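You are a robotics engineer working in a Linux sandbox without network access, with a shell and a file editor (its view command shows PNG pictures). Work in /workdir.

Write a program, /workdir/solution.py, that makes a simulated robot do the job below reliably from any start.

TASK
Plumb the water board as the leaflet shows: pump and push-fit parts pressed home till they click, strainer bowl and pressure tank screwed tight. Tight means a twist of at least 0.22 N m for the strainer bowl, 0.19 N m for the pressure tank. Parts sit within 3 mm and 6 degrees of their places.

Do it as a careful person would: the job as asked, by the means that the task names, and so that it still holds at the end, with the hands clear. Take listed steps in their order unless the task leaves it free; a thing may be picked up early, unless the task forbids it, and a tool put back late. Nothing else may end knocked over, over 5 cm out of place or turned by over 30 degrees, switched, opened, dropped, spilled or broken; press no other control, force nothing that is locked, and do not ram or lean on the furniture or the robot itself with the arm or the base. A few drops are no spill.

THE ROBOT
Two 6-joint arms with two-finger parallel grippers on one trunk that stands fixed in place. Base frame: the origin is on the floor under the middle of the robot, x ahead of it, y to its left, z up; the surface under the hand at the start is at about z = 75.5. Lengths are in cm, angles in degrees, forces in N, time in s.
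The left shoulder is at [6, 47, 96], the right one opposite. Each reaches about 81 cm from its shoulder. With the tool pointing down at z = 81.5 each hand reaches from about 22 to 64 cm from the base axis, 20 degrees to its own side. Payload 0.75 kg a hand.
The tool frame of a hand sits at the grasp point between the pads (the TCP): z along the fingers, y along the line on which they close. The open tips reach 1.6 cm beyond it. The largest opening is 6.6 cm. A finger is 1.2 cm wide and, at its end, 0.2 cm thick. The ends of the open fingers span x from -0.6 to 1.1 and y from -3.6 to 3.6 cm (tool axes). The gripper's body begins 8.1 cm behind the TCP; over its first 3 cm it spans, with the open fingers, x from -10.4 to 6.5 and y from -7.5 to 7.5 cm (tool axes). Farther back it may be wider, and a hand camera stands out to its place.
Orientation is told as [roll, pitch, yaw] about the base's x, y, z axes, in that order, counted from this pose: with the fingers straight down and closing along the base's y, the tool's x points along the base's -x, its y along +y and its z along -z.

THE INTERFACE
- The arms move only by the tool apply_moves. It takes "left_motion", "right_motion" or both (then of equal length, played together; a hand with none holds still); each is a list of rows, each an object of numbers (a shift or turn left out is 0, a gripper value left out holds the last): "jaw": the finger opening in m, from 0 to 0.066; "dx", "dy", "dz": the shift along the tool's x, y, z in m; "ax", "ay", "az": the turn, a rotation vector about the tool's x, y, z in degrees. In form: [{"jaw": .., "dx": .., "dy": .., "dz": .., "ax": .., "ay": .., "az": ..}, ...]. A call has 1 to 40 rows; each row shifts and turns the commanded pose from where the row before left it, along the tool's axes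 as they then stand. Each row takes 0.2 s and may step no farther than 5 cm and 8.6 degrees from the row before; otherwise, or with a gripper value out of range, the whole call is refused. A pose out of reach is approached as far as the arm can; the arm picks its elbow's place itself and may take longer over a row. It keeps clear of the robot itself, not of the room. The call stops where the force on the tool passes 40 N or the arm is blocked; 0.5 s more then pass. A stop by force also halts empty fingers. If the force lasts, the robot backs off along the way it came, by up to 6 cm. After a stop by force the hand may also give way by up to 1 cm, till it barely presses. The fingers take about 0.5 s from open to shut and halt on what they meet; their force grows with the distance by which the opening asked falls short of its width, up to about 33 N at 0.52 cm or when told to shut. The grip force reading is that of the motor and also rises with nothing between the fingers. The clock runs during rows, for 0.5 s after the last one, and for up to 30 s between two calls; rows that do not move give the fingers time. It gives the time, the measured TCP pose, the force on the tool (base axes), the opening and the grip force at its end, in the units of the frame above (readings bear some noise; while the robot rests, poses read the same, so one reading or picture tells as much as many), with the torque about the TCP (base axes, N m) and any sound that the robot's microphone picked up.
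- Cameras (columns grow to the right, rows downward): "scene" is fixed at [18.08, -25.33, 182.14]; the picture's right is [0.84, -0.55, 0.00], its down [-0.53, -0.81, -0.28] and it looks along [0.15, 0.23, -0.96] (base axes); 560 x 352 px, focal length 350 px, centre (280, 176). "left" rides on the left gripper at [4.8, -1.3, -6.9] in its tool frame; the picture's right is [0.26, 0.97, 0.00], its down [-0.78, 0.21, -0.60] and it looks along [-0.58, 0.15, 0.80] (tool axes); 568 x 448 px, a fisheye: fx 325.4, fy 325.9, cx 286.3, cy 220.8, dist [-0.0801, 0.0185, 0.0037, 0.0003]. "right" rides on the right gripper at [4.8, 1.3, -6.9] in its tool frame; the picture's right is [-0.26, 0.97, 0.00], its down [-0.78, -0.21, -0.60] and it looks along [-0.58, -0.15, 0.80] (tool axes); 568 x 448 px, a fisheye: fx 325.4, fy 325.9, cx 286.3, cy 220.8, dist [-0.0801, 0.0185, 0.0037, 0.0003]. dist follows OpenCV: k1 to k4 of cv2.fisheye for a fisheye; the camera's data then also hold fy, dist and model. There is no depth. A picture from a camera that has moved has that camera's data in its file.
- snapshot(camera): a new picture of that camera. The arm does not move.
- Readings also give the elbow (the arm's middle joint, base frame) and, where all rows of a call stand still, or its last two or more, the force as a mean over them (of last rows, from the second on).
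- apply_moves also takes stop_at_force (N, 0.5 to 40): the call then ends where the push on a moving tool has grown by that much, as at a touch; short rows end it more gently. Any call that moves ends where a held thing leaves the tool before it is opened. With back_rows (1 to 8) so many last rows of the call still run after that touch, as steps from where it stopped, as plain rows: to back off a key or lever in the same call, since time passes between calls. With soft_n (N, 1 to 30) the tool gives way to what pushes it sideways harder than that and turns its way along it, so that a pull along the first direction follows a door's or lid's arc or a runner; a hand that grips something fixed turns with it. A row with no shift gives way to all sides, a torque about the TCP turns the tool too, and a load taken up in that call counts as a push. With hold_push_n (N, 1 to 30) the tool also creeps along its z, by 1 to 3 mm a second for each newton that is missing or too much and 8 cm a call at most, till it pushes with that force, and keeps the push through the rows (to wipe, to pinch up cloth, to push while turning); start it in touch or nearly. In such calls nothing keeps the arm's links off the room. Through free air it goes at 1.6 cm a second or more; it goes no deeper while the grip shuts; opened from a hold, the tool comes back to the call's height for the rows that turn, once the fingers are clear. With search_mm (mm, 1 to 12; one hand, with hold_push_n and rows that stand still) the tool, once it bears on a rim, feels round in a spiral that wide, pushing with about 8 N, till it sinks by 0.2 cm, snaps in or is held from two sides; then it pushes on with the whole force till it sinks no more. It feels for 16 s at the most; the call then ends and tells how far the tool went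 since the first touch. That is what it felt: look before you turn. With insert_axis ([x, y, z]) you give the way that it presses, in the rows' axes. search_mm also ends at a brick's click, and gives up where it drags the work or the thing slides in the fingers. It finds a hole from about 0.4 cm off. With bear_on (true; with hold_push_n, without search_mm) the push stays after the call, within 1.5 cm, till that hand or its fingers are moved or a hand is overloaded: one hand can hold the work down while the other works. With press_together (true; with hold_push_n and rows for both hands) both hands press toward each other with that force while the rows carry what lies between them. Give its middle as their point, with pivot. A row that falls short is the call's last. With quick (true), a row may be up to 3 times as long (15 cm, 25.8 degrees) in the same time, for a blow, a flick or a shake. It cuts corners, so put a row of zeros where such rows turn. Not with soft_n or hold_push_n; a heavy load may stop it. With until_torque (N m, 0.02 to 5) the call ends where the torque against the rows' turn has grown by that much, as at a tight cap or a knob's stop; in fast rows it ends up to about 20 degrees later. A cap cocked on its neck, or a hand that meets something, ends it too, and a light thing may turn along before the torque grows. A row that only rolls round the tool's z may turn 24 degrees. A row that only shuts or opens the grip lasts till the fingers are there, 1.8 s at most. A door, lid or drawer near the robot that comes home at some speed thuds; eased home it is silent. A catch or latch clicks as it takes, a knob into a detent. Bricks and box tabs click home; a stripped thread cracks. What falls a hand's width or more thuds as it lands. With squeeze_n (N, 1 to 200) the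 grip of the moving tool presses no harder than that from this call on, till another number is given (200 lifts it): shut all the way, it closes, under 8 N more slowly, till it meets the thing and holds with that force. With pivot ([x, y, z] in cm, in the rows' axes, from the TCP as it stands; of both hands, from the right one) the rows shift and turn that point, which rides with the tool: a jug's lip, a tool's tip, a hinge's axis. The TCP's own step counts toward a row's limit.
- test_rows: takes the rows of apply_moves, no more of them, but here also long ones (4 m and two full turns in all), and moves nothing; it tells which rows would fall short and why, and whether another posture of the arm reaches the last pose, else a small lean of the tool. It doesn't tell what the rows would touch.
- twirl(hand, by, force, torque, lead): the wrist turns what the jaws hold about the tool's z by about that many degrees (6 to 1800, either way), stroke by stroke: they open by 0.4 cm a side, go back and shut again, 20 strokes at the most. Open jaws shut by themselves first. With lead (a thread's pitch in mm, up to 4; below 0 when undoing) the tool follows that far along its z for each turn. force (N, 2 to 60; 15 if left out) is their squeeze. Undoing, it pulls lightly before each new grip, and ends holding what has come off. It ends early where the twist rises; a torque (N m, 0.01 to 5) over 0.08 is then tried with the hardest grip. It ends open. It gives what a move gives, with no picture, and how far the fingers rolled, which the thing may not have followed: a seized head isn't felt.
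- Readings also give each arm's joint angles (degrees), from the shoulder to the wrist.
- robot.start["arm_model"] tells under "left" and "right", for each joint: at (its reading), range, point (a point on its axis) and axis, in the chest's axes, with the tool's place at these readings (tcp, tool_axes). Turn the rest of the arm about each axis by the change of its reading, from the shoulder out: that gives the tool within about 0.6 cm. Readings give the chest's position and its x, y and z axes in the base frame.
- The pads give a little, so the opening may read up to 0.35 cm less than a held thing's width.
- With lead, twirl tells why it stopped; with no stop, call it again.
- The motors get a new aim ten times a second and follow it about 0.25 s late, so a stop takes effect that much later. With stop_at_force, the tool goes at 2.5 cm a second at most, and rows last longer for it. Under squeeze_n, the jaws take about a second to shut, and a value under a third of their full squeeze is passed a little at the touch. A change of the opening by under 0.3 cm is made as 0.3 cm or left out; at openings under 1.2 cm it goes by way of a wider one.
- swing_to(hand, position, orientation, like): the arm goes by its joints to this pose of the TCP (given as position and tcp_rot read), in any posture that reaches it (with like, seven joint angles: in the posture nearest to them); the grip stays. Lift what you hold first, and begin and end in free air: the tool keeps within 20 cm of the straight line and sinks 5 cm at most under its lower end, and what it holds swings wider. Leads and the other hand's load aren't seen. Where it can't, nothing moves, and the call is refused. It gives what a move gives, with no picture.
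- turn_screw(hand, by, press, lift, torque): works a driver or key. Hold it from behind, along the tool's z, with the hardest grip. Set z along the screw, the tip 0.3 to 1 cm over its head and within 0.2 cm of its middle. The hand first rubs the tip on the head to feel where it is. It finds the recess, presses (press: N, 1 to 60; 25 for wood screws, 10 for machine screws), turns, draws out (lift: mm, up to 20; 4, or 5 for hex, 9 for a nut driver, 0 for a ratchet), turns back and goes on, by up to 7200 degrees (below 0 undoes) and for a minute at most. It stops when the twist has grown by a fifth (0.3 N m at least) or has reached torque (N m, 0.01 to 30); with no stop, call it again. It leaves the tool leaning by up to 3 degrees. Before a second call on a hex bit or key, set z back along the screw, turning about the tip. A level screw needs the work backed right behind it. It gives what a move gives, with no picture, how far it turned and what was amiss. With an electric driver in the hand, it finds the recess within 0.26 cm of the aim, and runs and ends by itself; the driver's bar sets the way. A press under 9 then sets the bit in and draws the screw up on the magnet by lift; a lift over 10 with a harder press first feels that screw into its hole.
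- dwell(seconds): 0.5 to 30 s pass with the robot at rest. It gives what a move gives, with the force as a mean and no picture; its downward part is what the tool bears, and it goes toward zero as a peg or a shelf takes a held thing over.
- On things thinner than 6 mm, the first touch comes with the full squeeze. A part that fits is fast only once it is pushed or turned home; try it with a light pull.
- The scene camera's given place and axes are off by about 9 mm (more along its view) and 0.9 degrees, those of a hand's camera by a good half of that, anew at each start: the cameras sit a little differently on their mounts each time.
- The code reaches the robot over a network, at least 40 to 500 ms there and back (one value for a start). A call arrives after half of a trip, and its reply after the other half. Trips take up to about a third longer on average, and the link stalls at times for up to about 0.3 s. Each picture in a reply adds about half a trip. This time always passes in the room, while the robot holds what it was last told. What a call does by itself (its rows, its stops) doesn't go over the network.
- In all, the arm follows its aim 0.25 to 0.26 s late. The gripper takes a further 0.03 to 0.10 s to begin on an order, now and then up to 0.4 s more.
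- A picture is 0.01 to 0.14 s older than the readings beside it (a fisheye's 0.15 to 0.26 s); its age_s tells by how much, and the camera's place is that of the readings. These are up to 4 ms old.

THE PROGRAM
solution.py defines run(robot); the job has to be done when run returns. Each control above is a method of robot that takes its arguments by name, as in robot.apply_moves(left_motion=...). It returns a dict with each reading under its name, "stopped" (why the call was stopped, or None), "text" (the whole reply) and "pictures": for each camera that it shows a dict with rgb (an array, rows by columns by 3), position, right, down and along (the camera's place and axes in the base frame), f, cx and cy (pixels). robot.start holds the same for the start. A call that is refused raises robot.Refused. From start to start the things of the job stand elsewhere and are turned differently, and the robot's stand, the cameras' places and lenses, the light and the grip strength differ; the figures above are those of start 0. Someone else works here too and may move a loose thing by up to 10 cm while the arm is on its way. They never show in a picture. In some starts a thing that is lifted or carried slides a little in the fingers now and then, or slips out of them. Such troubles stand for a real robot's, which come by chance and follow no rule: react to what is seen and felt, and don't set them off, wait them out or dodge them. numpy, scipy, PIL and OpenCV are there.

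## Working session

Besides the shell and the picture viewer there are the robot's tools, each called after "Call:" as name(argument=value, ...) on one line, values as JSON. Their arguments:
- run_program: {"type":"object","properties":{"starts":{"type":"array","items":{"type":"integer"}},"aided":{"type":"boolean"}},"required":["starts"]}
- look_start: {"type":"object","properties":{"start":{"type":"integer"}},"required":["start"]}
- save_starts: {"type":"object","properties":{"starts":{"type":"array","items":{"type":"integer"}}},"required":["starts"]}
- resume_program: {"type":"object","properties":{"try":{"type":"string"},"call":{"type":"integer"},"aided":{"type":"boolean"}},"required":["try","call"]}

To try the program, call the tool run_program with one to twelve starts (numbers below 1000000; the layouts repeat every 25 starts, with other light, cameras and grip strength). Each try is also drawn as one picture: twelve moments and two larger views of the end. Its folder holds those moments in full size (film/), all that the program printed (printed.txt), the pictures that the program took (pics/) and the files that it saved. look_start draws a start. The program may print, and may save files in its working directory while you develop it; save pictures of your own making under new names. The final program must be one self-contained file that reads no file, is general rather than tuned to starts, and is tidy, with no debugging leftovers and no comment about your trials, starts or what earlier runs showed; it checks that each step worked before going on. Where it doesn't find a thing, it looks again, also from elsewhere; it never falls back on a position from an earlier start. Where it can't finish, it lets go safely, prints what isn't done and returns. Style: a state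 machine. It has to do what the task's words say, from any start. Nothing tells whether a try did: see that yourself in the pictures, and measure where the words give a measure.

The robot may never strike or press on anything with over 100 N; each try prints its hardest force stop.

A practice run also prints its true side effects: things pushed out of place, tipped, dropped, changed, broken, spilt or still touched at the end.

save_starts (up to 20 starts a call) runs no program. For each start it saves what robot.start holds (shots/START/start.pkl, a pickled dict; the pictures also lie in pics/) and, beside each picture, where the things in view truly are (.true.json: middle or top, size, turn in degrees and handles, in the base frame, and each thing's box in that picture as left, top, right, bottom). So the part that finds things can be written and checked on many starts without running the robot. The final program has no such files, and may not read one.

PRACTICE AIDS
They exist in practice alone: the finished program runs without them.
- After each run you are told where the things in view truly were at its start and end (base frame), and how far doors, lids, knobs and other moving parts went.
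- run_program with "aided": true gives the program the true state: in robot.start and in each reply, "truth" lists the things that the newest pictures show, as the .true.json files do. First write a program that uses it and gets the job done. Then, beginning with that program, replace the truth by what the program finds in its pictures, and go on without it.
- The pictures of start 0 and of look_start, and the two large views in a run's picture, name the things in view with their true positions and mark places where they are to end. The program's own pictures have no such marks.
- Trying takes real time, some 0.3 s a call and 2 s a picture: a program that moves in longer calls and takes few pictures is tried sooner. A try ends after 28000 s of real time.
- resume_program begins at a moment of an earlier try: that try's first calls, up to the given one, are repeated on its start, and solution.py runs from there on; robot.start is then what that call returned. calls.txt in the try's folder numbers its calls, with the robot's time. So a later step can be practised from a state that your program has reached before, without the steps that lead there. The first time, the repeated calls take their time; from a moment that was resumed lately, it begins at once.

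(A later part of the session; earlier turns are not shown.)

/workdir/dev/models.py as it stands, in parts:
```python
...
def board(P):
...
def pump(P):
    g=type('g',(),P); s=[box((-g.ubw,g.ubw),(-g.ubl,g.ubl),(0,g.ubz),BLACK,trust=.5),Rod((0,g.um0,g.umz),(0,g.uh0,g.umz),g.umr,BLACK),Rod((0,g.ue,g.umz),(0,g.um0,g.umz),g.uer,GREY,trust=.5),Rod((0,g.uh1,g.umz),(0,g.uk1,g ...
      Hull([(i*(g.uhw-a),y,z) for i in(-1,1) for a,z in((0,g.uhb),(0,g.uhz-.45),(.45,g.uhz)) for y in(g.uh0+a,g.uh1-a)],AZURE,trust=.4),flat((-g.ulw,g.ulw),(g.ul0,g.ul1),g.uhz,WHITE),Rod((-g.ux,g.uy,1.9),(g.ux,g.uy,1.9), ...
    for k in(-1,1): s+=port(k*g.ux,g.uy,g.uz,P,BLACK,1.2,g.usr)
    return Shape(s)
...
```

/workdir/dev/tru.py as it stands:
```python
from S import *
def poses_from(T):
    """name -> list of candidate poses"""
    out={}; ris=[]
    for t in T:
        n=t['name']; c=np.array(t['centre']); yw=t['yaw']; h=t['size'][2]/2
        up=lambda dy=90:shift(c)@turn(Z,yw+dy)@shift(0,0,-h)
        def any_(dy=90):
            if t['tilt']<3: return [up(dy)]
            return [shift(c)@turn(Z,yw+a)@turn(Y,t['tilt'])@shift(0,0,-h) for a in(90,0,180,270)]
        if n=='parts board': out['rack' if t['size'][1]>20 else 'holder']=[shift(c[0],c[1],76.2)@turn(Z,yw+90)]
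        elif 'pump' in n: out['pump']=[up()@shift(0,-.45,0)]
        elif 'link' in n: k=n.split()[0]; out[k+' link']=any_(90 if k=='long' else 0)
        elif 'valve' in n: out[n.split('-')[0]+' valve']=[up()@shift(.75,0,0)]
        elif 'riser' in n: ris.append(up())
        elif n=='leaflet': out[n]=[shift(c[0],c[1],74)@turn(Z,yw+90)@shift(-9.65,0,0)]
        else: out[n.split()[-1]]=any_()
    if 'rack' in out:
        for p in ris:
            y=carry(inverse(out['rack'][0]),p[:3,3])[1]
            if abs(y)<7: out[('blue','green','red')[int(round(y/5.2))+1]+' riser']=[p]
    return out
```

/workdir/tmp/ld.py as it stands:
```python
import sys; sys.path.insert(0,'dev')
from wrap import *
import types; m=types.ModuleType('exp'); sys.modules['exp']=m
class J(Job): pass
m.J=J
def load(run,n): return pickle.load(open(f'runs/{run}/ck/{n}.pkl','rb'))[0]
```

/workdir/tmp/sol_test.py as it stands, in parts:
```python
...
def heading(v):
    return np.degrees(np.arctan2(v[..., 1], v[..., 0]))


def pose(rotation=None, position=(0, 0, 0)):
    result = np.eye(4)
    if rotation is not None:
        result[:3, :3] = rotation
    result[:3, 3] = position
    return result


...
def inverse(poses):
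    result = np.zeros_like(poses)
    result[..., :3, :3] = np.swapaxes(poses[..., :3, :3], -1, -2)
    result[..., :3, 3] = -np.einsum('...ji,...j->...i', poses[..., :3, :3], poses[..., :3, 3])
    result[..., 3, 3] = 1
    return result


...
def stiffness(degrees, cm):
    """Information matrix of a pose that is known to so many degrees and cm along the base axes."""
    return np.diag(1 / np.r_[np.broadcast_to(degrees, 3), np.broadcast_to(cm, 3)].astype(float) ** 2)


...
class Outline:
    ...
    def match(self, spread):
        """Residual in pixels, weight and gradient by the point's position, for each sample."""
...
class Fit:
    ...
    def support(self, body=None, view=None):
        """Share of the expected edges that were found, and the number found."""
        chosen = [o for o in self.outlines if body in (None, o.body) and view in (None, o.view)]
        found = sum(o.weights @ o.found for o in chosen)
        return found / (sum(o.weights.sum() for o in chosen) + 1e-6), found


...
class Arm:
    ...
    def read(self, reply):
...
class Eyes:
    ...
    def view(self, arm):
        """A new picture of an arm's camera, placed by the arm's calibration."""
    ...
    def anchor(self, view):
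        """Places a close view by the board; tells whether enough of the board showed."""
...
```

```bash
cd /workdir && grep -n "== .* long link" runs/047_start220/log.txt | awk '{print $2,$4}' | tr '\n' ' ' | cut -c1-500; echo; for s in 212 220; do grep -E "^ *[0-9]+ (spot|over |seen|F[0-9])" runs/047_start$s/log.txt | awk -v s=$s '($1>283 && $1<600 && s==212)|| (s==220 && $1>280 && $1<560)' | sed -E 's/ F=.*//; s/step=//; s/share=//; s/pic=[0-9]+//; s/n=[0-9]+//' | cut -c1-110 | head -52; echo; done
```

```text
279 pick 289 lift 290 inspect 291 align 296 dip 308 enter 311 dip 327 enter 330 dip 344 enter 347 dip 361 enter 364 dip 380 enter 383 dip 396 enter 399 dip 413 enter 416 dip 429 enter 433 dip 451 enter 454 dip 454 recover 456 lift 457 inspect 458 align 462 dip 476 enter 479 dip 492 enter 495 dip 510 enter 514 press 519 done 521 choose 

 288 spot 0.69  [0.30 0.36 0.02 -0.01 0.03 -0.00]  err=[0.04 0.17 0.03] tilt 0.6/1
 293 spot 0.68  [-0.21 0.71 0.25 -0.07 -0.01 -0.01]  err=[-0.02 0.15 0.05] tilt 0.9/1
 295 over 1 h=2.17 xy=[0.05 0.08] tilt=[-0.02 -0.13 0.14]
 309 spot 0.75  [0.49 0.74 0.10 -0.03 0.05 -0.02]  err=[0.07 0.11 0.04] tilt 0.8/1
 313 over 2 h=1.97 xy=[0.00 0.02] tilt=[-0.39 0.18 -0.07]
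 325 spot 0.68  [0.60 2.83 0.36 -0.23 0.00 0.07]  err=[-0.00 0.07 0.10] tilt 2.8/1
 330 over 3 h=1.99 xy=[0.04 0.04] tilt=[-0.44 -0.04 0.02]
 341 spot 0.74  [0.55 0.51 -0.08 -0.03 0.06 0.00]  err=[0.03 0.18 -0.02] tilt 0.7/1
 342 over 4 h=2.17 xy=[-0.02 0.15] tilt=[0.05 -0.03 -0.03]
 354 spot 0.66  [-0.27 1.69 0.19 -0.14 -0.04 0.04]  err=[-0.04 0.13 0.03] tilt 1.6/0
 355 over 5 h=2.17 xy=[0.03 0.03] tilt=[0.10 0.27 -0.20]
 366 spot 0.66  [1.01 -0.62 -1.03 0.05 0.09 -0.02]  err=[-0.00 0.13 -0.00] tilt 1.7/2
 368 over 6 h=1.96 xy=[0.14 0.18] tilt=[-0.18 0.12 -0.03]
 382 spot 0.66  [-0.16 1.42 0.22 -0.13 -0.03 0.04]  err=[-0.01 0.07 0.07] tilt 1.1/1
 388 over 7 h=1.96 xy=[-0.23 -0.05] tilt=[-0.61 0.25 0.05]
 396 spot 0.61  [5.23 7.21 1.39 -0.53 0.34 0.08]  err=[-0.00 0.06 0.36] tilt 8.8/7
 396 spot 0.61  [5.23 7.26 1.39 -0.53 0.34 0.08]  err=[-0.00 0.06 0.36] tilt 8.8/7
 396 spot 0.61  [5.23 7.26 1.39 -0.53 0.34 0.08]  err=[-0.00 0.06 0.36] tilt 8.8/7
 396 seen h=1.26 xy=[-0.11 -0.14] tilt=[4.75 7.41 1.05]
 405 spot 0.70  [-6.16 -0.02 -0.80 0.03 -0.37 0.05]  err=[0.06 0.22 0.08] tilt 6.8/7
 409 over 8 h=2.16 xy=[0.28 -0.09] tilt=[0.23 0.19 -0.34]
 421 spot 0.70  [-0.36 -1.58 -0.68 0.06 -0.09 0.09]  err=[0.04 0.12 -0.03] tilt 1.9/3
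 422 over 9 h=2.06 xy=[-0.03 0.31] tilt=[-0.14 -0.16 0.24]
 434 spot 0.76  [-0.15 0.26 -0.24 -0.00 0.11 0.06]  err=[0.03 0.22 0.03] tilt 1.7/2
 438 spot 0.57  [0.12 0.03 -0.11 0.06 0.07 -0.09]  err=[0.11 0.17 -0.02] tilt 0.2/1
 438 spot 0.57  [0.11 0.05 -0.10 0.06 0.07 -0.09]  err=[0.11 0.17 -0.02] tilt 0.2/1
 438 spot 0.57  [0.11 0.05 -0.10 0.06 0.07 -0.09]  err=[0.11 0.17 -0.02] tilt 0.2/1
 444 spot 0.77  [-0.39 0.08 0.21 -0.07 -0.08 0.09]  err=[0.03 0.14 0.11] tilt 0.6/1
 450 over 1 h=2.29 xy=[0.17 0.27] tilt=[-0.50 -0.18 -0.20]
 464 spot 0.64  [0.33 2.10 0.73 -0.14 0.04 0.01]  err=[0.01 0.07 0.09] tilt 2.3/0
 470 over 2 h=2.09 xy=[0.12 0.10] tilt=[-0.68 -0.01 -0.55]
 484 spot 0.74  [-0.55 -1.86 -0.94 0.16 -0.02 -0.04]  err=[0.12 0.13 -0.01] tilt 1.8/3
 485 over 3 h=2.05 xy=[0.05 0.10] tilt=[-0.25 -0.32 0.01]
 498 spot 0.65  [-0.44 0.37 0.42 -0.07 -0.05 0.07]  err=[0.06 0.11 0.04] tilt 0.7/1
 499 over 4 h=2.05 xy=[-0.02 0.05] tilt=[-0.40 -0.10 0.08]
 512 spot 0.73  [-0.65 -0.60 -0.56 0.06 -0.03 -0.02]  err=[0.09 0.12 0.10] tilt 1.1/2
 514 over 5 h=1.97 xy=[0.14 0.09] tilt=[-0.58 0.26 -0.03]
 525 spot 0.66  [-0.55 -0.08 0.03 -0.05 -0.08 0.09]  err=[0.02 0.07 0.03] tilt 0.7/2
 531 over 6 h=1.99 xy=[-0.15 0.09] tilt=[-0.72 0.21 -0.09]
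 543 spot 0.78  [-0.54 -0.29 -0.40 0.02 -0.04 0.02]  err=[-0.01 0.14 0.07] tilt 0.6/1
 549 over 7 h=2.13 xy=[0.16 -0.10] tilt=[-0.44 -0.13 -0.17]
 564 spot 0.66  [-0.49 0.34 -0.12 -0.03 -0.03 0.02]  err=[0.05 0.11 0.03] tilt 0.1/1
 566 over 8 h=2.03 xy=[0.10 0.22] tilt=[-0.37 0.26 0.14]
 578 spot 0.79  [-0.47 -0.41 -0.81 0.05 -0.04 0.01]  err=[0.02 0.06 0.04] tilt 0.7/1
 580 over 9 h=2.29 xy=[-0.13 0.11] tilt=[1.02 -0.12 0.21]
 591 spot 0.63  [-1.29 0.21 -1.35 0.05 -0.04 -0.19]  err=[0.18 -0.04 0.10] tilt 2.3/2
 591 spot 0.63  [-1.30 0.22 -1.36 0.05 -0.04 -0.19]  err=[0.18 -0.04 0.10] tilt 2.3/2
 591 spot 0.63  [-1.30 0.22 -1.36 0.05 -0.04 -0.19]  err=[0.18 -0.04 0.10] tilt 2.3/2
 591 seen h=0.77 xy=[0.03 -0.42] tilt=[-1.82 1.40 -1.11]
 593 F9 h=0.20 xy=[0.00 -0.28] tilt=[-0.30 0.17 -0.41]
 594 F16 h=0.13 xy=[0.01 -0.33] tilt=[-0.13 0.27 -0.68]

 281 spot 0.97  [-0.32 -0.01 -0.19 -0.08 0.05 -0.04]  err=[-0.12 -0.16 0.06] tilt 0.4/0
 283 spot 0.93  [-0.07 0.13 0.10 0.00 0.00 0.02]  err=[-0.12 -0.15 0.09] tilt 0.5/0
 291 spot 0.70  [-0.43 0.79 -0.06 -0.03 -0.18 -0.04]  err=[-0.08 -0.12 -0.01] tilt 0.9/0
 296 spot 0.64  [0.62 -0.53 0.04 0.02 -0.00 0.01]  err=[-0.16 -0.31 -0.00] tilt 0.9/1
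 301 spot 0.65  [-0.09 -0.23 -0.02 0.01 0.00 0.01]  err=[-0.11 -0.33 -0.00] tilt 0.5/1
 304 over 1 h=2.07 xy=[0.01 0.07] tilt=[0.07 0.06 0.12]
 318 spot 0.60  [0.39 1.54 0.12 -0.11 0.04 0.05]  err=[-0.11 -0.24 0.05] tilt 1.7/1
 318 spot 0.60  [0.39 1.54 0.12 -0.11 0.04 0.05]  err=[-0.11 -0.24 0.05] tilt 1.7/1
 318 spot 0.60  [0.40 1.53 0.12 -0.11 0.04 0.05]  err=[-0.11 -0.24 0.05] tilt 1.7/1
 322 over 2 h=2.06 xy=[0.02 0.09] tilt=[-0.12 0.32 0.31]
 337 spot 0.67  [0.69 2.47 0.23 -0.20 -0.00 0.05]  err=[-0.08 -0.29 0.05] tilt 2.6/2
 340 over 3 h=2.16 xy=[0.00 0.06] tilt=[-0.40 -0.07 -0.08]
 353 spot 0.74  [-3.27 0.85 0.38 -0.07 -0.24 0.08]  err=[-0.08 -0.27 0.03] tilt 3.2/3
 357 over 4 h=2.08 xy=[-0.01 0.18] tilt=[0.04 -0.17 0.04]
 371 spot 0.67  [-0.09 -0.70 -0.57 0.03 -0.04 0.03]  err=[-0.09 -0.27 0.03] tilt 1.2/2
 373 over 5 h=2.02 xy=[0.07 -0.06] tilt=[-0.00 0.03 0.01]
 390 spot 0.73  [-0.57 -0.45 -0.03 0.02 -0.04 0.06]  err=[-0.16 -0.23 0.01] tilt 0.6/1
 392 over 6 h=2.06 xy=[0.19 0.23] tilt=[-0.02 -0.07 -0.08]
 405 spot 0.71  [-0.44 -1.13 -0.95 0.06 -0.05 0.00]  err=[-0.10 -0.30 0.05] tilt 1.1/1
 407 over 7 h=2.09 xy=[-0.14 0.01] tilt=[0.08 0.42 -0.35]
 424 spot 0.75  [-0.31 -0.24 -0.26 0.01 -0.00 0.04]  err=[-0.07 -0.30 0.00] tilt 0.5/1
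 426 over 8 h=1.94 xy=[0.19 -0.08] tilt=[-0.24 -0.04 0.00]
 433 spot 0.58  [3.89 2.43 0.03 -0.18 0.28 -0.04]  err=[-0.08 -0.25 0.46] tilt 4.5/4
 433 spot 0.59  [3.98 2.42 0.05 -0.18 0.28 -0.04]  err=[-0.08 -0.25 0.46] tilt 4.6/4
 433 spot 0.58  [3.93 2.42 0.04 -0.18 0.28 -0.04]  err=[-0.08 -0.25 0.46] tilt 4.6/4
 433 seen h=1.03 xy=[-0.12 -0.02] tilt=[3.35 3.07 -0.04]
 444 spot 0.66  [-4.96 1.84 -1.58 -0.16 -0.37 0.09]  err=[-0.15 -0.31 0.02] tilt 5.6/5
 448 over 9 h=2.16 xy=[0.10 0.28] tilt=[0.16 -0.02 -0.27]
 458 spot 0.73  [-0.67 -0.78 -0.30 -0.02 0.18 0.06]  err=[-0.20 -0.09 0.10] tilt 1.1/2
 462 spot 0.62  [0.76 -0.27 0.26 0.02 0.02 0.00]  err=[-0.09 -0.25 0.03] tilt 0.9/2
 462 spot 0.61  [0.77 -0.28 0.25 0.02 0.02 0.00]  err=[-0.10 -0.25 0.03] tilt 1.0/2
 462 spot 0.61  [0.77 -0.28 0.25 0.02 0.02 0.00]  err=[-0.10 -0.25 0.03] tilt 1.0/2
 468 spot 0.68  [0.15 -0.44 -0.01 0.02 0.01 -0.00]  err=[-0.13 -0.33 0.03] tilt 0.5/1
 472 over 1 h=2.07 xy=[0.07 0.08] tilt=[-0.25 0.09 -0.05]
 485 spot 0.64  [-0.45 -0.16 -0.22 0.00 -0.01 0.04]  err=[-0.16 -0.23 0.05] tilt 0.4/1
 486 over 2 h=2.32 xy=[0.08 0.12] tilt=[-0.17 -0.15 -0.34]
 501 spot 0.72  [-0.34 0.42 0.01 -0.03 -0.04 -0.03]  err=[-0.07 -0.33 -0.01] tilt 0.5/1
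 505 over 3 h=1.96 xy=[0.04 0.06] tilt=[0.02 0.16 -0.08]
 514 spot 0.75  [3.12 -2.52 -0.32 0.18 0.26 -0.04]  err=[-0.11 -0.30 0.16] tilt 2.6/4
 514 seen h=0.63 xy=[-0.05 -0.02] tilt=[2.20 -1.43 -0.30]
 516 F9 h=0.28 xy=[0.07 -0.11] tilt=[0.04 -0.05 -0.36]
 517 F16 h=0.25 xy=[0.06 -0.16] tilt=[-0.28 0.05 -0.30]
 518 F22 h=0.14 xy=[0.09 -0.20] tilt=[-0.36 0.08 -0.22]
 523 spot 0.84  [-0.63 -0.00 -0.17 -0.04 -0.08 0.10]  err=[-0.03 -0.35 0.02] tilt 90.8/90
 525 spot 0.79  [-0.41 -0.01 -0.56 -0.10 0.01 0.11]  err=[-0.07 -0.34 0.08] tilt 91.2/90
 534 spot 0.66  [-0.20 -0.05 -2.12 -0.35 -0.14 0.02]  err=[-0.07 -0.43 0.19] tilt 91.5/90
 544 spot 0.90  [0.00 -0.12 -0.02 0.19 -0.24 0.07]  err=[-0.06 -0.33 0.07] tilt 89.9/90
 546 spot 0.85  [-0.00 -0.02 0.09 -0.05 0.01 0.02]  err=[-0.11 -0.31 0.09] tilt 89.9/90
 556 spot 0.63  [-0.00 0.17 -0.10 -0.01 -0.02 -0.12]  err=[-0.07 -0.32 0.05] tilt 89.9/90
```

```bash
cd /workdir && cat src/60_eyes.py | sed -n 60,227p
```

```text
        fit = Fit([view], fingers, {view: stiffness(0.35, 0.4)}, anchors={view: arm.stated_mount})
        trace('mount', fit=fit, step=offset(arm.stated_mount, view.pose))
        if min(fit.support(finger)[0] for finger in fingers) < 0.6:
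            raise Trouble(f'the {arm.side} camera did not see its fingers')
        arm.mount = view.pose

    def find_board(self, view):
        """Searches the whole working area for the board."""
        board, found = self.board, []
        board.pose = shift(48, 0, BOARD_TOP)
        places = translations(grid(48 + steps(12, 1), steps(22, 1), [BOARD_TOP]))
        tip = view.arm.forward(view.joints)[:3, 3]
        poses = np.concatenate([turn_about(tip, Z, yaw) @ places for yaw in steps(8, 4)])
        scores = best_pose(view, board, [], poses, 7)
        for _ in range(5):
            board.pose = poses[scores.argmax()]
            scores[norm(poses[:, :3, 3] - board.position) < 2.5] = 0
            fit = Fit([view], [board], {board: stiffness(3, 1.5)}, spreads=(16, 10, 6, 3, 1.5))
            found.append((fit.support()[1] * (fit.support()[0] > 0.55), board.pose))
        count, seen = max(found, key=lambda item: item[0])
        board.pose = shift(*seen[:2, 3], BOARD_TOP) @ turn(Z, heading(seen[:3, 0]))
        if count < 100:
            board.pose = None
            return False
        self.place(view, board.pose @ inverse(seen) @ view.pose)
        return self.sight(view, 0)

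    def sight(self, view, doubt):
        """Notes where the camera is by the board, to calibrate the arm by. It may be off by doubt degrees."""
        if len(Outline(view, self.board, [])) < 150:
            return False
        if doubt:
            tip = view.arm.forward(view.joints)[:3, 3]
            turns = grid(steps(doubt, 1.2), steps(doubt, 1.2), steps(1.3 * doubt, 2))
            poses = np.tile(np.eye(4), (len(turns), 1, 1))
            poses[:, :3, :3] = Rotation.from_rotvec(turns, degrees=True).as_matrix()
            poses = shift(tip) @ poses @ shift(-tip)
            scores = best_pose(view, self.board, [], poses @ self.board.pose, 5) - 2e-4 * dot(turns, turns)
            self.place(view, inverse(poses[scores.argmax()]) @ view.pose)
        fit = Fit([view], [self.board], {view: stiffness(2, 1)}, self.rig.bodies,
                  spreads=(12, 7, 4, 2, 1.3) if doubt else (5, 2.5, 1.3))
        share, count = fit.support()
        if share < 0.55 or count < 50:
            return False
        self.note(view, fit.seen)
        return True

    def note(self, view, information):
        floor = np.linalg.inv(stiffness(0.1, 0.04))
        information = np.linalg.solve(np.eye(6) + information @ floor, information)
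        self.sightings.append((view.arm, view.joints, inverse(self.board.pose) @ view.pose,
                               (information + information.T) / 2))

    def calibrate(self, move_board):
        """Finds the errors of both arms, and the board's place, that best explain all sightings."""
        arms, size = self.rig.arms, len(ERROR_SPREAD)
        spread = np.r_[ERROR_SPREAD, ERROR_SPREAD, np.full(3, 10 if move_board else 1e-4)]
        owners, joints, cameras, informations = (np.array(column) for column in zip(*self.sightings))

        def board_at(x):
            return nudged(self.board.pose, np.r_[0, 0, x[-1], x[-3:-1], 0])

        def misses(x):
            expected = np.zeros(cameras.shape)
            for arm, error in zip(arms, x[:2 * size].reshape(2, size)):
                expected[owners == arm] = arm.forward(joints[owners == arm], error) @ arm.mount
            return offset(expected, board_at(x) @ cameras)

        x = np.r_[arms[0].error, arms[1].error, 0, 0, 0]
        for _ in range(4 if move_board else 1):
            here = misses(x)
            jacobian = np.stack([(misses(x + 1e-3 * e) - here) / 1e-3 for e in np.eye(len(x))], -1)
            surprise = np.einsum('ni,nij,nj->n', here, informations, here)
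            weights = informations / np.sqrt(1 + surprise / 12)[:, None, None]
            matrix = np.einsum('nia,nij,njb->ab', jacobian, weights, jacobian, optimize=True) + np.diag(spread ** -2)
            x = x - np.linalg.solve(matrix, np.einsum('nia,nij,nj->a', jacobian, weights, here) + x / spread ** 2)
        arms[0].error, arms[1].error = x[:2 * size].reshape(2, size)
        self.board.pose = board_at(x)
        return misses(np.r_[x[:-3], 0, 0, 0])

    def orient(self, views):
        """Finds the board and calibrates both arms by a first round of views."""
        for arm in self.rig.arms:
            self.fit_mount(arm, [view for view in views if view.arm is arm])
        for view in views:
            self.place(view)
        central = sorted(views, key=lambda view: norm(view.on_level(view.centre, BOARD_TOP) - (50, 0, BOARD_TOP)))
        if not any(self.find_board(view) for view in central[:8]):
            raise Trouble('the board was not found')
        for final in (False, True):
            for view in central:
                known = sum(sighting[0] is view.arm for sighting in self.sightings)
                self.place(view)
                if self.sight(view, 0 if final else 6 if known < 3 else 2.4) and not final:
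                    self.calibrate(True)
            if not final:
                self.sightings = []
        if min(sum(sighting[0] is arm for sighting in self.sightings) for arm in self.rig.arms) < 3:
            raise Trouble('a camera saw too little of the board')
        self.calibrate(True)
        for view in views:
            self.place(view)

    def anchor(self, view):
        """Places a close view by the board; tells whether enough of the board showed."""
        fit = Fit([view], [self.board], {view: stiffness(0.6, 0.3)}, self.rig.bodies, spreads=(12, 6, 3, 1.5))
        share, count = fit.support()
        trace('anchor', fit=fit)
        if share < 0.35 or share * count < 14:
            self.place(view)
            return False
        self.place(view, view.pose)
        self.note(view, fit.seen)
        return True

    def spot(self, part, views, options, doubt):
        """Fits the part from the best of these optional poses on; tells the share of its edges that were found."""
        start, others = part.pose, [body for body in self.rig.bodies if body is not part]
        misses = norm(carry(options, part.shape.marks) - carry(start, part.shape.marks)).mean(1)
        scores = sum(best_pose(view, part, [*others, *view.hand], options, 4, 100) for view in views) / len(views)
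        part.pose = options[(scores - 0.03 * misses).argmax()]
        fit = Fit(views, [part], {part: doubt}, others, spreads=(8, 4, 2.5, 1.5), anchors={part: start})
        share, count = fit.support()
        if not part.folds:
            tilt = swing(start[:3, 3], start[:3, 2], part.pose[:3, 2])
            part.pose = shift(part.position - start[:3, 3]) @ tilt @ start
        trace('spot', fit=fit, step=offset(start, part.pose))
        return share * count / (count + 5)

    def spot_standing(self, part, view, reach, level):
        """Corrects the pose of a part at rest within reach of its believed place, with its middle near the level."""
        middle = part.middle
        yaws = steps(12 * reach, 6) if part.folds or abs(part.pose[2, 2]) < 0.95 else [0]
        options = np.concatenate([translations(grid(steps(reach, reach / 8), steps(reach, reach / 8), [0]))
                                  @ turn_about(middle, Z, yaw) @ part.pose for yaw in yaws])
        tilt = 3 if part.leans else 0.3
        share = self.spot(part, [view], options, tied(part, shift(middle), (tilt, tilt, 10), (reach, reach, 0.35)))
        sight, drift = part.middle - view.position, part.middle[2] - level
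        part.pose = shift(sight * (np.clip(drift, -0.35, 0.35) - drift) / min(sight[2], -0.5 * norm(sight))) @ part.pose
        return share

    def spot_seated(self, part, views, seat):
        """Fits a part that lies in its seat or askew on it."""
        part.pose = seat
        tilts = [np.eye(4), *(turn(axis, 15) for axis in turn(Z, np.arange(0, 360, 45))[:, :3, 0])]
        places = translations(grid(steps(0.6, 0.2), steps(0.6, 0.2), np.arange(-0.3, 1.6, 0.3))) @ seat
        return self.spot(part, views, np.concatenate([places @ tilt for tilt in tilts]), stiffness(8, 0.6))

    def spot_held(self, arm, views, hand, reach):
        """Corrects the arm's grip on its load; tells whether that was seen. hand is where the tool truly is."""
        part, pads, several, found = arm.load, hand @ shift(PAD), len(views) > 1, []
        for size in (reach, 1.5, 2.6)[:2 + several]:
            part.pose = hand @ inverse(arm.grip)
            slides = translations(grid(steps(size, size / 5), [0], steps(size, size / 5)))
            options = np.concatenate([pads @ slides @ turn(Y, swung) @ inverse(pads) @ part.pose
                                      for swung in steps(20 * size, 4)])
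            hinge = frame(hand[:3, 1], part.pose[:3, :3] @ arm.handle.axis, pads[:3, 3])
            turns = np.array([8 if arm.handle.use == SHIFT or arm.handle.radius else 0.8, 10 * size, 6 * size])
            turns *= (1 + several) * (0.1 if part.shape.clear else 0.5)
            share = self.spot(part, views, options, tied(part, hinge, turns, (0.4 * size, 0.4 * size, 0.1)))
            if share > part.faint:
                found.append((share - 0.06 * size, part.pose))
            if share > part.faint + 0.2 * several:
                break
        if found:
            arm.grip = inverse(max(found, key=lambda item: item[0])[1]) @ hand
        arm.follow()
        return bool(found)
```

```bash
cd /workdir && cat > tmp/cl.py <<'E'
import sys,re,glob,collections,numpy as np
D=collections.defaultdict(list)
for run in sys.argv[1:]:
    for d in sorted(glob.glob(f'runs/{run}_start*')):
        part=None; seen=None; n=0; over=None
        for l in open(d+'/log.txt'):
            m=re.match(r' *\d+ == (\w+) (.*) t=',l)
            if m:
                if m[2]!=part: seen=None; n=0
                part=m[2]; continue
            m=re.match(r' *\d+ (seen|over \d+|F\d+) h=(\S+) xy=\[(\S+) (\S+)\] tilt=\[(\S+) (\S+) (\S+)\]',l)
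            if m:
                v=[float(x) for x in m.groups()[1:]]
                if m[1]=='seen': seen=v
                if m[1].startswith('over'): n+=1
                if 'snap' in l and m[1][0]=='F': D[part].append((d[5:],n,v,seen))
for p,v in D.items():
    a=np.array([x[2] for x in v]); print(f'{p:12s}',len(v),a.mean(0).round(2),a.std(0).round(2))
for x in D['long link']: print(x[0],x[1],x[2][1:3],x[3] and x[3][1:])
E
python3 tmp/cl.py 041 042 047
```

```text
pump         36 [-0.01  0.03  0.03  0.24 -0.09  0.05] [0.1  0.15 0.15 0.88 0.26 0.21]
short link   36 [ 0.16  0.01  0.01  0.18  0.01 -0.06] [0.07 0.05 0.07 0.5  0.23 0.26]
long link    36 [ 0.13  0.07 -0.02  0.03 -0.   -0.16] [0.09 0.12 0.12 0.23 0.27 0.27]
stop         35 [ 0.15  0.02 -0.02 -0.02 -0.04 -0.06] [0.1  0.1  0.08 0.2  0.2  0.27]
gauge        35 [ 0.12  0.02  0.01  0.13 -0.07 -0.13] [0.09 0.09 0.11 0.76 0.29 0.37]
green riser  36 [ 0.19 -0.02  0.04 -0.01  0.04  0.03] [0.14 0.05 0.04 0.2  0.22 0.22]
red riser    36 [ 0.19  0.01  0.06  0.01 -0.05  0.02] [0.09 0.04 0.05 0.17 0.16 0.18]
blue riser   36 [ 0.18 -0.    0.04 -0.01 -0.    0.04] [0.09 0.04 0.05 0.17 0.15 0.19]
green valve  36 [ 0.14 -0.03  0.03  0.05  0.05 -0.04] [0.09 0.06 0.05 0.2  0.19 0.22]
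red valve    36 [ 0.2  -0.    0.05  0.04  0.03 -0.  ] [0.06 0.05 0.06 0.17 0.17 0.17]
blue valve   36 [ 0.19 -0.01  0.05 -0.02  0.02  0.02] [0.06 0.05 0.05 0.11 0.16 0.15]
041_start10 1 [0.03, 0.08] [-0.12, -0.08, 2.14, -0.2, -0.2]
041_start12 1 [-0.13, 0.06] [-0.09, -0.08, 0.95, 1.56, 0.63]
041_start13 1 [0.14, -0.03] [-0.08, -0.05, -0.47, -0.12, -0.35]
041_start14 1 [0.1, 0.07] [-0.05, -0.16, 1.27, 0.51, -0.21]
041_start15 1 [0.24, -0.07] [-0.08, -0.1, 0.98, -0.6, 0.05]
041_start16 1 [-0.01, -0.04] [-0.07, -0.02, 0.04, -0.21, 0.03]
041_start17 1 [0.01, 0.0] [0.02, -0.12, -2.09, -2.08, -0.16]
041_start18 3 [0.17, 0.2] [-0.09, -0.04, 1.23, -0.18, -0.35]
041_start19 5 [0.16, -0.15] [0.07, 0.05, 1.34, -0.26, 0.31]
041_start20 1 [-0.05, -0.18] [-0.06, 0.02, 3.65, -0.45, 0.18]
041_start21 1 [0.22, 0.16] [-0.09, -0.01, 1.44, -0.52, -0.67]
041_start22 1 [0.09, 0.05] [0.05, 0.04, 0.62, -0.02, -0.27]
042_start100 1 [-0.14, 0.1] [-0.08, -0.04, 1.31, 2.53, 0.63]
042_start101 1 [0.16, 0.14] [-0.0, 0.03, 3.4, -1.9, -0.18]
042_start102 3 [-0.02, -0.25] [0.02, -0.06, 1.52, -1.01, -0.47]
042_start103 1 [0.05, -0.07] [-0.02, 0.03, 0.54, -0.03, 0.13]
042_start104 1 [0.0, 0.02] [0.01, 0.08, -0.08, -1.25, -0.02]
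042_start105 1 [0.15, 0.01] [-0.05, -0.01, -1.88, -0.14, -0.68]
042_start106 3 [0.25, -0.06] [-0.04, -0.04, -0.29, -0.35, -0.23]
042_start107 2 [0.1, -0.16] [-0.06, 0.0, 2.47, -1.71, -0.33]
042_start108 1 [0.32, -0.1] [-0.06, -0.05, 1.02, -0.48, 0.29]
042_start109 1 [0.04, 0.06] [-0.04, 0.01, -0.19, 0.04, -0.05]
042_start111 4 [-0.14, 0.02] [0.07, -0.05, -0.28, 0.34, -0.07]
042_start123 1 [-0.01, -0.09] [-0.04, 0.1, 3.78, 0.9, -0.21]
047_start210 1 [0.03, 0.04] [0.0, 0.04, -0.88, -0.66, -0.34]
047_start212 18 [0.01, -0.33] [0.03, -0.42, -1.82, 1.4, -1.11]
047_start213 1 [-0.02, -0.03] [-0.07, 0.01, 2.9, -1.06, -0.09]
047_start214 2 [-0.04, -0.11] [0.05, -0.09, 0.16, 0.09, 0.15]
047_start215 1 [0.33, -0.1] [-0.06, -0.04, 1.74, -1.0, 0.07]
047_start216 1 [-0.02, -0.0] [-0.04, 0.02, 0.22, -1.93, -0.06]
047_start217 1 [0.05, 0.03] [-0.14, 0.01, -0.9, 0.17, -0.48]
047_start218 1 [0.14, 0.17] [-0.07, -0.01, 1.57, -2.11, -0.54]
047_start219 2 [-0.03, -0.01] [0.08, -0.05, 2.08, -0.94, -0.2]
047_start220 12 [0.09, -0.2] [-0.05, -0.02, 2.2, -1.43, -0.3]
047_start222 1 [0.04, 0.16] [0.08, 0.13, 1.01, -0.44, 0.01]
047_start224 1 [0.08, 0.05] [-0.09, 0.04, 1.08, 0.89, 0.11]
```

```bash
cd /workdir && cat tmp/g.py | head -30; grep -E "^ *[0-9]+ (seen|over |F[0-9])" runs/047_start212/log.txt | head -8 | sed -E 's/ T=.*w=/ w=/' | cut -c1-130; grep -E "^ *[0-9]+ (seen|over |F[0-9])" runs/047_start220/log.txt | head -8 | sed -E 's/ T=.*w=/ w=/' | cut -c1-130; ls runs/047_start212; sed -n 1,60p dev/wrap.py
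```

```text
import sys,cv2,numpy as np
sys.path.insert(0,'dev'); from geo import tile
# g.py RUN "s:n s:n" scale cols
ims=[]; sc=float(sys.argv[3]) if len(sys.argv)>3 else .55
for t in sys.argv[2].split():
    s,n=t.split(':'); im=cv2.imread(f'runs/{sys.argv[1]}_start{s}/fits/{int(n):03d}.jpg')
    for x in np.hsplit(im,im.shape[1]//852):
        x=cv2.resize(x,None,fx=sc,fy=sc,interpolation=cv2.INTER_AREA); cv2.putText(x,'S'+s,(5,35),0,.6,(0,0,255),2); ims.append(x)
cv2.imwrite('tmp/a.png',tile(ims,int(sys.argv[4]) if len(sys.argv)>4 else 3))
  67 over 1 h=1.30 xy=[0.15 0.15] tilt=[-0.32 0.09 0.09] F=[-13.00 -19.00 -4.30] w=4.77 s=
  77 seen h=0.69 xy=[0.22 0.06] tilt=[-1.80 -1.34 0.33] F=[8.20 14.20 -10.20] w=4.74 s=
  80 seen h=0.32 xy=[0.10 0.01] tilt=[-0.72 -0.21 -0.05] F=[-2.80 -3.00 -2.60] w=4.74 s=
  82 F9 h=-0.02 xy=[-0.19 -0.10] tilt=[-0.17 0.21 0.32] F=[-1.10 1.90 15.90] w=4.74 s=snap
 144 over 1 h=1.25 xy=[0.11 -0.11] tilt=[0.30 0.24 -0.09] F=[0.00 0.70 3.20] w=2.30 s=
 155 seen in h=0.14 xy=[0.03 0.07] tilt=[-1.48 -1.01 0.02] F=[10.10 -10.50 -4.00] w=2.30 s=
 181 over 1 h=1.33 xy=[0.11 -0.07] tilt=[0.16 0.28 0.15] F=[-8.40 7.90 2.60] w=4.61 s=
 259 over 1 h=2.05 xy=[0.01 -0.04] tilt=[0.04 0.27 0.01] F=[-9.00 10.80 2.40] w=1.06 s=
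  69 over 1 h=1.20 xy=[0.08 0.03] tilt=[-0.10 -0.00 -0.13] F=[-10.30 -10.40 -1.10] w=4.90 s=
  74 seen h=0.21 xy=[-0.01 0.00] tilt=[0.01 -0.06 0.34] F=[2.90 0.80 2.60] w=4.90 s=
  76 F9 h=0.06 xy=[0.07 -0.20] tilt=[-0.19 -0.22 0.57] F=[-13.30 -14.80 10.70] w=4.90 s=
  77 F16 h=0.02 xy=[0.08 -0.17] tilt=[-0.11 -0.17 0.29] F=[-9.10 -11.00 20.10] w=4.90 s=
  78 F22 h=-0.06 xy=[0.06 -0.21] tilt=[-0.21 -0.27 0.40] F=[-0.90 -2.80 27.20] w=4.90 s=snap
 144 over 1 h=1.16 xy=[0.02 0.00] tilt=[0.29 0.25 -0.08] F=[4.00 -1.70 2.10] w=2.32 s=
 155 seen in h=0.02 xy=[0.09 0.02] tilt=[1.09 -0.39 -0.16] F=[0.00 -0.40 6.50] w=2.32 s=
 180 over 1 h=1.35 xy=[0.09 -0.12] tilt=[0.06 0.49 0.02] F=[-10.60 7.30 1.20] w=4.52 s=
aims.txt
calls.txt
ck
film
film.png
fits
log.txt
moves.txt
pics
printed.txt
solution.py
"""dev wrapper: logging, pictures, checkpoints"""
import S
from S import *
from tru import poses_from
class Rec:
    def __init__(s,robot,n=0):
        s._r=robot; s.start=robot.start; s.Refused=robot.Refused; s.n=n; s.last=robot.start; s.truth=None; s.f=open('moves.txt','w'); s.g=open('aims.txt','w')
    def __getattr__(s,name):
        def f(**kw):
            r=getattr(s._r,name)(**kw); s.n+=1
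            if name!='snapshot': s.last=r
            if r.get('truth'): s.truth=r['truth']
            if name=='apply_moves' and JOB[0] is not None:
                h='left' if 'left_motion' in kw else 'right'; a=getattr(JOB[0].rig,h)
                s.g.write(json.dumps([s.n,h,len(kw[h+'_motion']),a.aim.round(3).tolist(),r[h+'_joint angles'],r[h+'_position'],a.load.name if a.load else '',a.aim_known,sys._getframe(2).f_code.co_name,sys._getframe(3).f_code.co_name,sys._getframe(4).f_code.co_name,bool(r['stopped'])])+'\n'); s.g.flush()
            if name=='apply_moves':
                h='left' if 'left_motion' in kw else 'right'
                s.f.write(f"{s.n} {h} {len(kw.get(h+'_motion',[]))} t{r['time']} {r[h+'_position']} F{r[h+'_contact_force']} T{r[h+'_ft_torque']} w{r[h+'_width']} g{r[h+'_gripper_force']} {r['stopped']} "+str({k:v for k,v in r.items() if not k.startswith(('left_','right_','chest')) and k not in('text','time','pictures','stopped','truth')})+'\n'); s.f.flush()
            return r
        return f
LOG=[None]; JOB=[None]; NP=[0]
def fmt(v):
    if isinstance(v,(float,np.floating)): return f'{v:.2f}'
    if isinstance(v,np.ndarray): return '['+' '.join(f'{x:.2f}' for x in v.ravel())+']'
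    return str(v)
def trace(*words,**k):
    job=JOB[0]; fit=k.pop('fit',None)
    if fit is not None:
        sh,c=fit.support(); k=dict(share=sh,n=int(c),**k); NP[0]+=1; k['pic']=NP[0]
        if words[0]=='spot' and job.rig.robot.truth: k['err']=versus(job,fit.things[0])
        vs=list(dict.fromkeys(o.view for o in fit.outlines))
        if vs: os.makedirs('fits',exist_ok=True); cv2.imwrite(f'fits/{NP[0]:03d}.jpg',tile([draw(v,fit.outlines,1.5,text=f'{NP[0]} {v.arm.side} {words[0]} {fit.support(view=v)[0]:.2f}') for v in vs],len(vs))[...,::-1].copy())
    LOG[0].write(f'{job.rig.robot.n:4d} '+' '.join(map(fmt,words))+' '+' '.join(f'{a}={fmt(b)}' for a,b in k.items())+'\n'); LOG[0].flush()
S.trace=trace
def dump(job,state):
    r=job.rig.robot; job.rig.robot=None
    keep=[(p,p.__dict__.pop('grips',None)) for p in job.parts]
    os.makedirs('ck',exist_ok=True); pickle.dump((job,state),open(f'ck/{r.n}.pkl','wb'))
    job.rig.robot=r
    for p,g in keep:
        if g is not None: p.grips=g
def refresh(job,parts):
    old={p.name:p for p in job.parts}; job.parts=[old[q.name] for q in parts]
    for p,q in zip(job.parts,parts):
        for a,v in q.__dict__.items():
            if a not in('pose','fitted','leans','entered','setbacks','turned','bar') or not hasattr(p,a): setattr(p,a,v)
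    job.__dict__.setdefault('beside',np.zeros(2)); job.__dict__.setdefault('rounds',2); job.__dict__.setdefault('last_seen',None)
    for a in job.rig.arms: a.__dict__.setdefault('tried',[])
    for p in job.parts:
        if 'threaded' in p.__dict__: p.entered=p.__dict__.pop('threaded')
    for b in job.rig.bodies: b.shape.__dict__.setdefault('clear',False)
    job.stands=tuple(b for b in job.rig.bodies if b.name in('rack','holder'))
def begin(robot,cls,ck=None):
    LOG[0]=open('log.txt','w')
    if ck is None: job=cls(Rec(robot)); state='survey'
    else:
        run,n=ck; job,state=pickle.load(open(f'/workdir/runs/{run}/ck/{n}.pkl','rb')); job.__class__=cls; job.rig.robot=Rec(robot,n)
        refresh(job,make_parts())
        job.board.shape=board_shape(); job.__dict__.setdefault('trouble',None)
    JOB[0]=job
```

```bash
cd /workdir && sed -n 1,59p src/60_eyes.py; sed -n 1,75p src/40_fit.py; ls runs/047_start212/pics | sed -n 1,6p; ls runs/047_start212/pics | grep -E "^2[89]" | tr '\n' ' '; cat runs/047_start212/pics/287_right.json
```

```text
# ---------------------------------------------------------------- looking and calibrating

CAMERA = stiffness(0.25, 0.1)            # how well a calibrated arm knows its camera's pose


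def best_pose(view, body, others, poses, blur, samples=160):
    """Scores of a stack of poses of the body, judged by the edges that it shows at its own pose."""
    outline = Outline(view, body, others, hidden_by_hand=False)
    if len(outline) < 8:
        return np.zeros(len(poses))
    outline.thin(samples)
    return np.concatenate([edge_scores(outline, view.project(carry(chunk, outline.local)), blur)
                           for chunk in np.array_split(poses, len(poses) // 500 + 1)])


def grid(*axes):
    return np.array(list(itertools.product(*axes)), float)


def steps(reach, size):
    return np.arange(-round(reach / size), round(reach / size) + 1) * size


class Eyes:
    """Takes pictures, and learns from them where the cameras and the hands truly are."""

    def __init__(self, rig):
        self.rig = rig
        self.board = Body('board', board_shape())
        self.sightings = []

    def view(self, arm):
        """A new picture of an arm's camera, placed by the arm's calibration."""
        view = View(self.rig.robot.snapshot(camera=arm.side)['pictures'][arm.side])
        arm.joints = arm.nominal_joints(view.pose @ inverse(arm.stated_mount))
        arm.follow()
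        other = self.rig.other(arm)
        view.arm, view.joints, view.width = arm, arm.joints, arm.width
        view.beside = finger_bodies(other.tool, other.width) + [Body('palm', PALM, other.tool)]
        self.place(view)
        return view

    @staticmethod
    def place(view, camera=None):
        arm = view.arm
        view.pose = arm.forward(view.joints) @ arm.mount if camera is None else camera
        view.hand = finger_bodies(view.pose @ inverse(arm.mount), view.width) + view.beside

    @staticmethod
    def fit_mount(arm, views):
        """Corrects a camera's place on its hand by the outline of the open fingers, which stay dark in all views."""
        light = np.percentile([view.rgb.mean(-1) for view in views], 75, axis=0)
        clear = np.clip((light / np.median(light) - 0.35) / 0.45, 0, 1)[..., None]
        view, fingers = copy.copy(views[0]), finger_bodies(np.eye(4), OPEN)
        view.rgb, view.blurred = clear * WOOD + (1 - clear) * BLACK, {}
        view.pose, view.hand = arm.stated_mount, []
        shifts = translations(grid(steps(1.4, 0.14), steps(1.4, 0.14), steps(1.5, 0.3)))
        scores = sum(best_pose(view, finger, fingers, inverse(shifts) @ finger.pose, 6, 60) for finger in fingers)
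        view.pose = shifts[scores.argmax()] @ arm.stated_mount
# ---------------------------------------------------------------- pictures and model fitting

TONE_AXES = np.array([[1 / 3, 1 / 3, 1 / 3], [1.0, -1.0, 0.0], [-0.7, -0.7, 1.4]]).T


def tone(rgb):
    """Log brightness and two log colour ratios; differences of these don't depend on the light."""
    return np.log(np.asarray(rgb, np.float32) + 14) @ TONE_AXES.astype(np.float32)


class View:
    """A picture with its lens and the pose of its camera."""

    def __init__(self, picture):
        self.rgb = np.ascontiguousarray(picture['rgb'][..., :3])
        self.pose = frame(picture['along'], picture['down'], picture['position'])
        self.focal = np.array([picture['f'], picture.get('fy', picture['f'])], float)
        self.centre = np.array([picture['cx'], picture['cy']], float)
        self.dist = np.array(picture['dist']) if picture.get('model') == 'fisheye' else None
        self.size = np.array(self.rgb.shape[1::-1])
        self.hand, self.blurred = [], {}

    @property
    def position(self):
        return self.pose[:3, 3]

    def _bend(self, theta):
        if self.dist is None:
            return np.tan(np.minimum(theta, 1.5))
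        return theta * np.polyval(np.r_[self.dist[::-1], 1], np.minimum(theta, 1.4) ** 2)

    def project(self, points):
        local = (points - self.position) @ self.pose[:3, :3]
        radius = np.hypot(local[..., 0], local[..., 1]) + 1e-9
        scale = self._bend(np.arctan2(radius, local[..., 2])) / radius
        return local[..., :2] * scale[..., None] * self.focal + self.centre

    def rays(self, pixels):
        flat = (pixels - self.centre) / self.focal
        radius = norm(flat) + 1e-9
        angles = np.linspace(0, 1.4, 400)
        theta = np.interp(radius, self._bend(angles), angles)
        local = np.concatenate([flat * (np.sin(theta) / radius)[..., None], np.cos(theta)[..., None]], -1)
        return local @ self.pose[:3, :3].T

    def shows(self, pixels, margin=4):
        inside = ((pixels > margin) & (pixels < self.size - 1 - margin)).all(-1)
        return inside & (norm(pixels - self.centre) < 0.97 * self.focal[0] - margin)

    def sample(self, pixels, image=None):
        grid = pixels.reshape(-1, pixels.shape[-2], 2).astype(np.float32)
        image = self.rgb.astype(np.float32) if image is None else image
        values = cv2.remap(image, grid, None, cv2.INTER_LINEAR, borderMode=cv2.BORDER_REPLICATE)
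        return values.reshape(pixels.shape[:-1] + image.shape[2:])

    def tones(self, blur):
        if blur not in self.blurred:
            self.blurred = {blur: cv2.GaussianBlur(tone(self.rgb), (0, 0), blur * 0.6)}
        return self.blurred[blur]

    def on_level(self, pixels, z):
        """Where the rays through these pixels meet the height z."""
        rays = self.rays(pixels)
        return self.position + rays * ((z - self.position[2]) / np.minimum(rays[..., 2], -1e-3))[..., None]


class Outline:
    """The edges of a body that should show in a view, with the colours on their two sides."""

    def __init__(self, view, body, others, hidden_by_hand=True):
        self.view, self.body = view, body
        scene = [body] + [b for b in [*others, *view.hand * hidden_by_hand] if b is not body and b.pose is not None]
        local, tangents, steps, trust = body.shape.edges(carry(inverse(body.pose), view.position))
        points = carry(body.pose, local)
        pixels = view.project(points)
000_left.json
000_left.png
000_right.json
000_right.png
000_scene.json
000_scene.png
282_left.json 282_left.png 287_left.json 287_left.png 288_right.json 288_right.png 290_right.json 290_right.png 292_left.json 292_left.png 293_right.json 293_right.png cat: runs/047_start212/pics/287_right.json: No such file or directory
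```

```bash
cd /workdir && cat > tmp/pu.py <<'E'
import sys,glob,re; sys.path.insert(0,'tmp')
from ld import *
import S as SS
SS.trace=lambda *a,**k:None
from PIL import Image
class Fake:
    def snapshot(s,camera):
        j=json.load(open(s.f+'.json')); j={k:(np.array(v) if isinstance(v,list) else v) for k,v in j.items()}; j['rgb']=np.array(Image.open(s.f+'.png').convert('RGB')); return {'pictures':{camera:j}}
def views_at(job,d,lo,hi):
    job.rig.robot=Fake(); out=[]
    for f in sorted(glob.glob(d+'/pics/*.png'),key=lambda f:int(f.split('/')[-1].split('_')[0])):
        n,side=f.split('/')[-1][:-4].split('_')
        if lo<int(n)<=hi and side!='scene':
            job.rig.robot.f=f[:-4]; v=job.eyes.view(getattr(job.rig,side))
            if job.eyes.anchor(v): out.append(v)
    return out
if __name__=='__main__':
 for run in sys.argv[1:]:
  for d in sorted(glob.glob(f'runs/{run}*')):
    if not os.path.exists(d+'/log.txt'): continue
    L=open(d+'/log.txt').read(); res=[]
    for name in ('short link','long link'):
        ns=[int(m[1]) for m in re.finditer(r' *(\d+) == (?:dip|enter) '+name,L)]
        if not ns: continue
        job=load(d[5:],ns[0]); pump=job.parts[0]; seat=job.board.pose@pump.seat
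        vs=views_at(job,d,ns[0]-1,ns[1])
        pump.pose=seat
        fit=Fit(vs,[pump],{pump:stiffness((.2,.2,1),(.2,.2,.05))},[b for b in job.rig.bodies if b is not pump],spreads=(4,2.5,1.5))
        o=inverse(seat)@pump.pose
        res.append(f"{len(vs)}v {fit.support()[0]:.2f} {o[:3,3].round(2)} {heading(o[:3,0]):.1f} dips {len(ns)//2}")
    print(d[5:],' | '.join(res),flush=True)
E
timeout 550 python3 tmp/pu.py 047 042
```

```text
047_start210 0v 0.00 [ 0. -0.  0.] -0.0 dips 1 | 3v 0.63 [-0.05  0.06 -0.01] -0.1 dips 1
047_start212 1v 0.00 [0. 0. 0.] -0.0 dips 1 | 4v 0.54 [-0.04 -0.04  0.05] 0.3 dips 18
047_start213 0v 0.00 [0. 0. 0.] -0.0 dips 2 | 5v 0.51 [-0.   -0.02  0.04] 0.0 dips 1
047_start214 0v 0.00 [0. 0. 0.] -0.0 dips 1 | 5v 0.70 [-0.    0.05 -0.  ] -0.0 dips 2
047_start215 2v 0.86 [-0.08 -0.02  0.  ] 0.1 dips 1 | 7v 0.66 [-0.06  0.01  0.04] -0.2 dips 1
047_start216 0v 0.00 [0. 0. 0.] -0.0 dips 1 | 5v 0.81 [0.02 0.01 0.02] -0.1 dips 1
047_start217 3v 0.50 [-0.04  0.01  0.01] -0.6 dips 1 | 2v 0.52 [-0.02 -0.12 -0.06] -0.7 dips 1
047_start218 3v 0.65 [-0.02 -0.01 -0.  ] -0.2 dips 1 | 5v 0.72 [-0.15  0.04  0.07] -0.8 dips 1
047_start219 0v 0.00 [ 0. -0.  0.] -0.0 dips 1 | 2v 0.52 [0.02 0.02 0.07] -0.0 dips 2
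047_start220 1v 0.75 [-0.05 -0.03  0.05] -0.5 dips 1 | 2v 0.78 [ 0.04  0.03 -0.04] -0.4 dips 12
047_start222 0v 0.00 [0. 0. 0.] -0.0 dips 1 | 2v 0.51 [0.05 0.08 0.04] 0.8 dips 1
047_start224 0v 0.00 [0. 0. 0.] -0.0 dips 1 | 1v 0.18 [0.38 0.28 0.05] -1.7 dips 1
042_start100 0v 0.00 [0. 0. 0.] -0.0 dips 1 | 2v 0.79 [-0.01  0.06 -0.01] -0.4 dips 1
042_start101 0v 0.00 [0. 0. 0.] -0.0 dips 1 | 4v 0.57 [-0.02  0.08  0.03] -0.5 dips 1
042_start102 1v 0.00 [0. 0. 0.] -0.0 dips 2 | 3v 0.43 [ 0.06 -0.02  0.09] -0.4 dips 3
042_start103 0v 0.00 [0. 0. 0.] 0.0 dips 1 | 3v 0.81 [-0.02  0.09  0.02] -0.6 dips 1
042_start104 0v 0.00 [0. 0. 0.] -0.0 dips 1 | 0v 0.00 [0. 0. 0.] -0.0 dips 1
042_start105 0v 0.00 [ 0. -0.  0.] 0.0 dips 1 | 1v 0.16 [ 0.06 -0.36  0.  ] -0.3 dips 1
042_start106 0v 0.00 [0. 0. 0.] 0.0 dips 1 | 5v 0.54 [0.03 0.03 0.06] -0.5 dips 3
042_start107 3v 0.72 [0.04 0.03 0.  ] 0.3 dips 1 | 2v 0.39 [-0.02  0.05  0.1 ] 0.4 dips 2
042_start108 0v 0.00 [0. 0. 0.] 0.0 dips 1 | 2v 0.53 [-0.01  0.1   0.09] -0.1 dips 1
042_start109 0v 0.00 [0. 0. 0.] -0.0 dips 1 | 0v 0.00 [0. 0. 0.] -0.0 dips 1
042_start111 0v 0.00 [0. 0. 0.] -0.0 dips 1 | 5v 0.54 [-0.03  0.05  0.05] 0.4 dips 4
042_start123 0v 0.00 [0. 0. 0.] -0.0 dips 1 | 4v 0.63 [0.07 0.01 0.  ] 0.2 dips 1
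```

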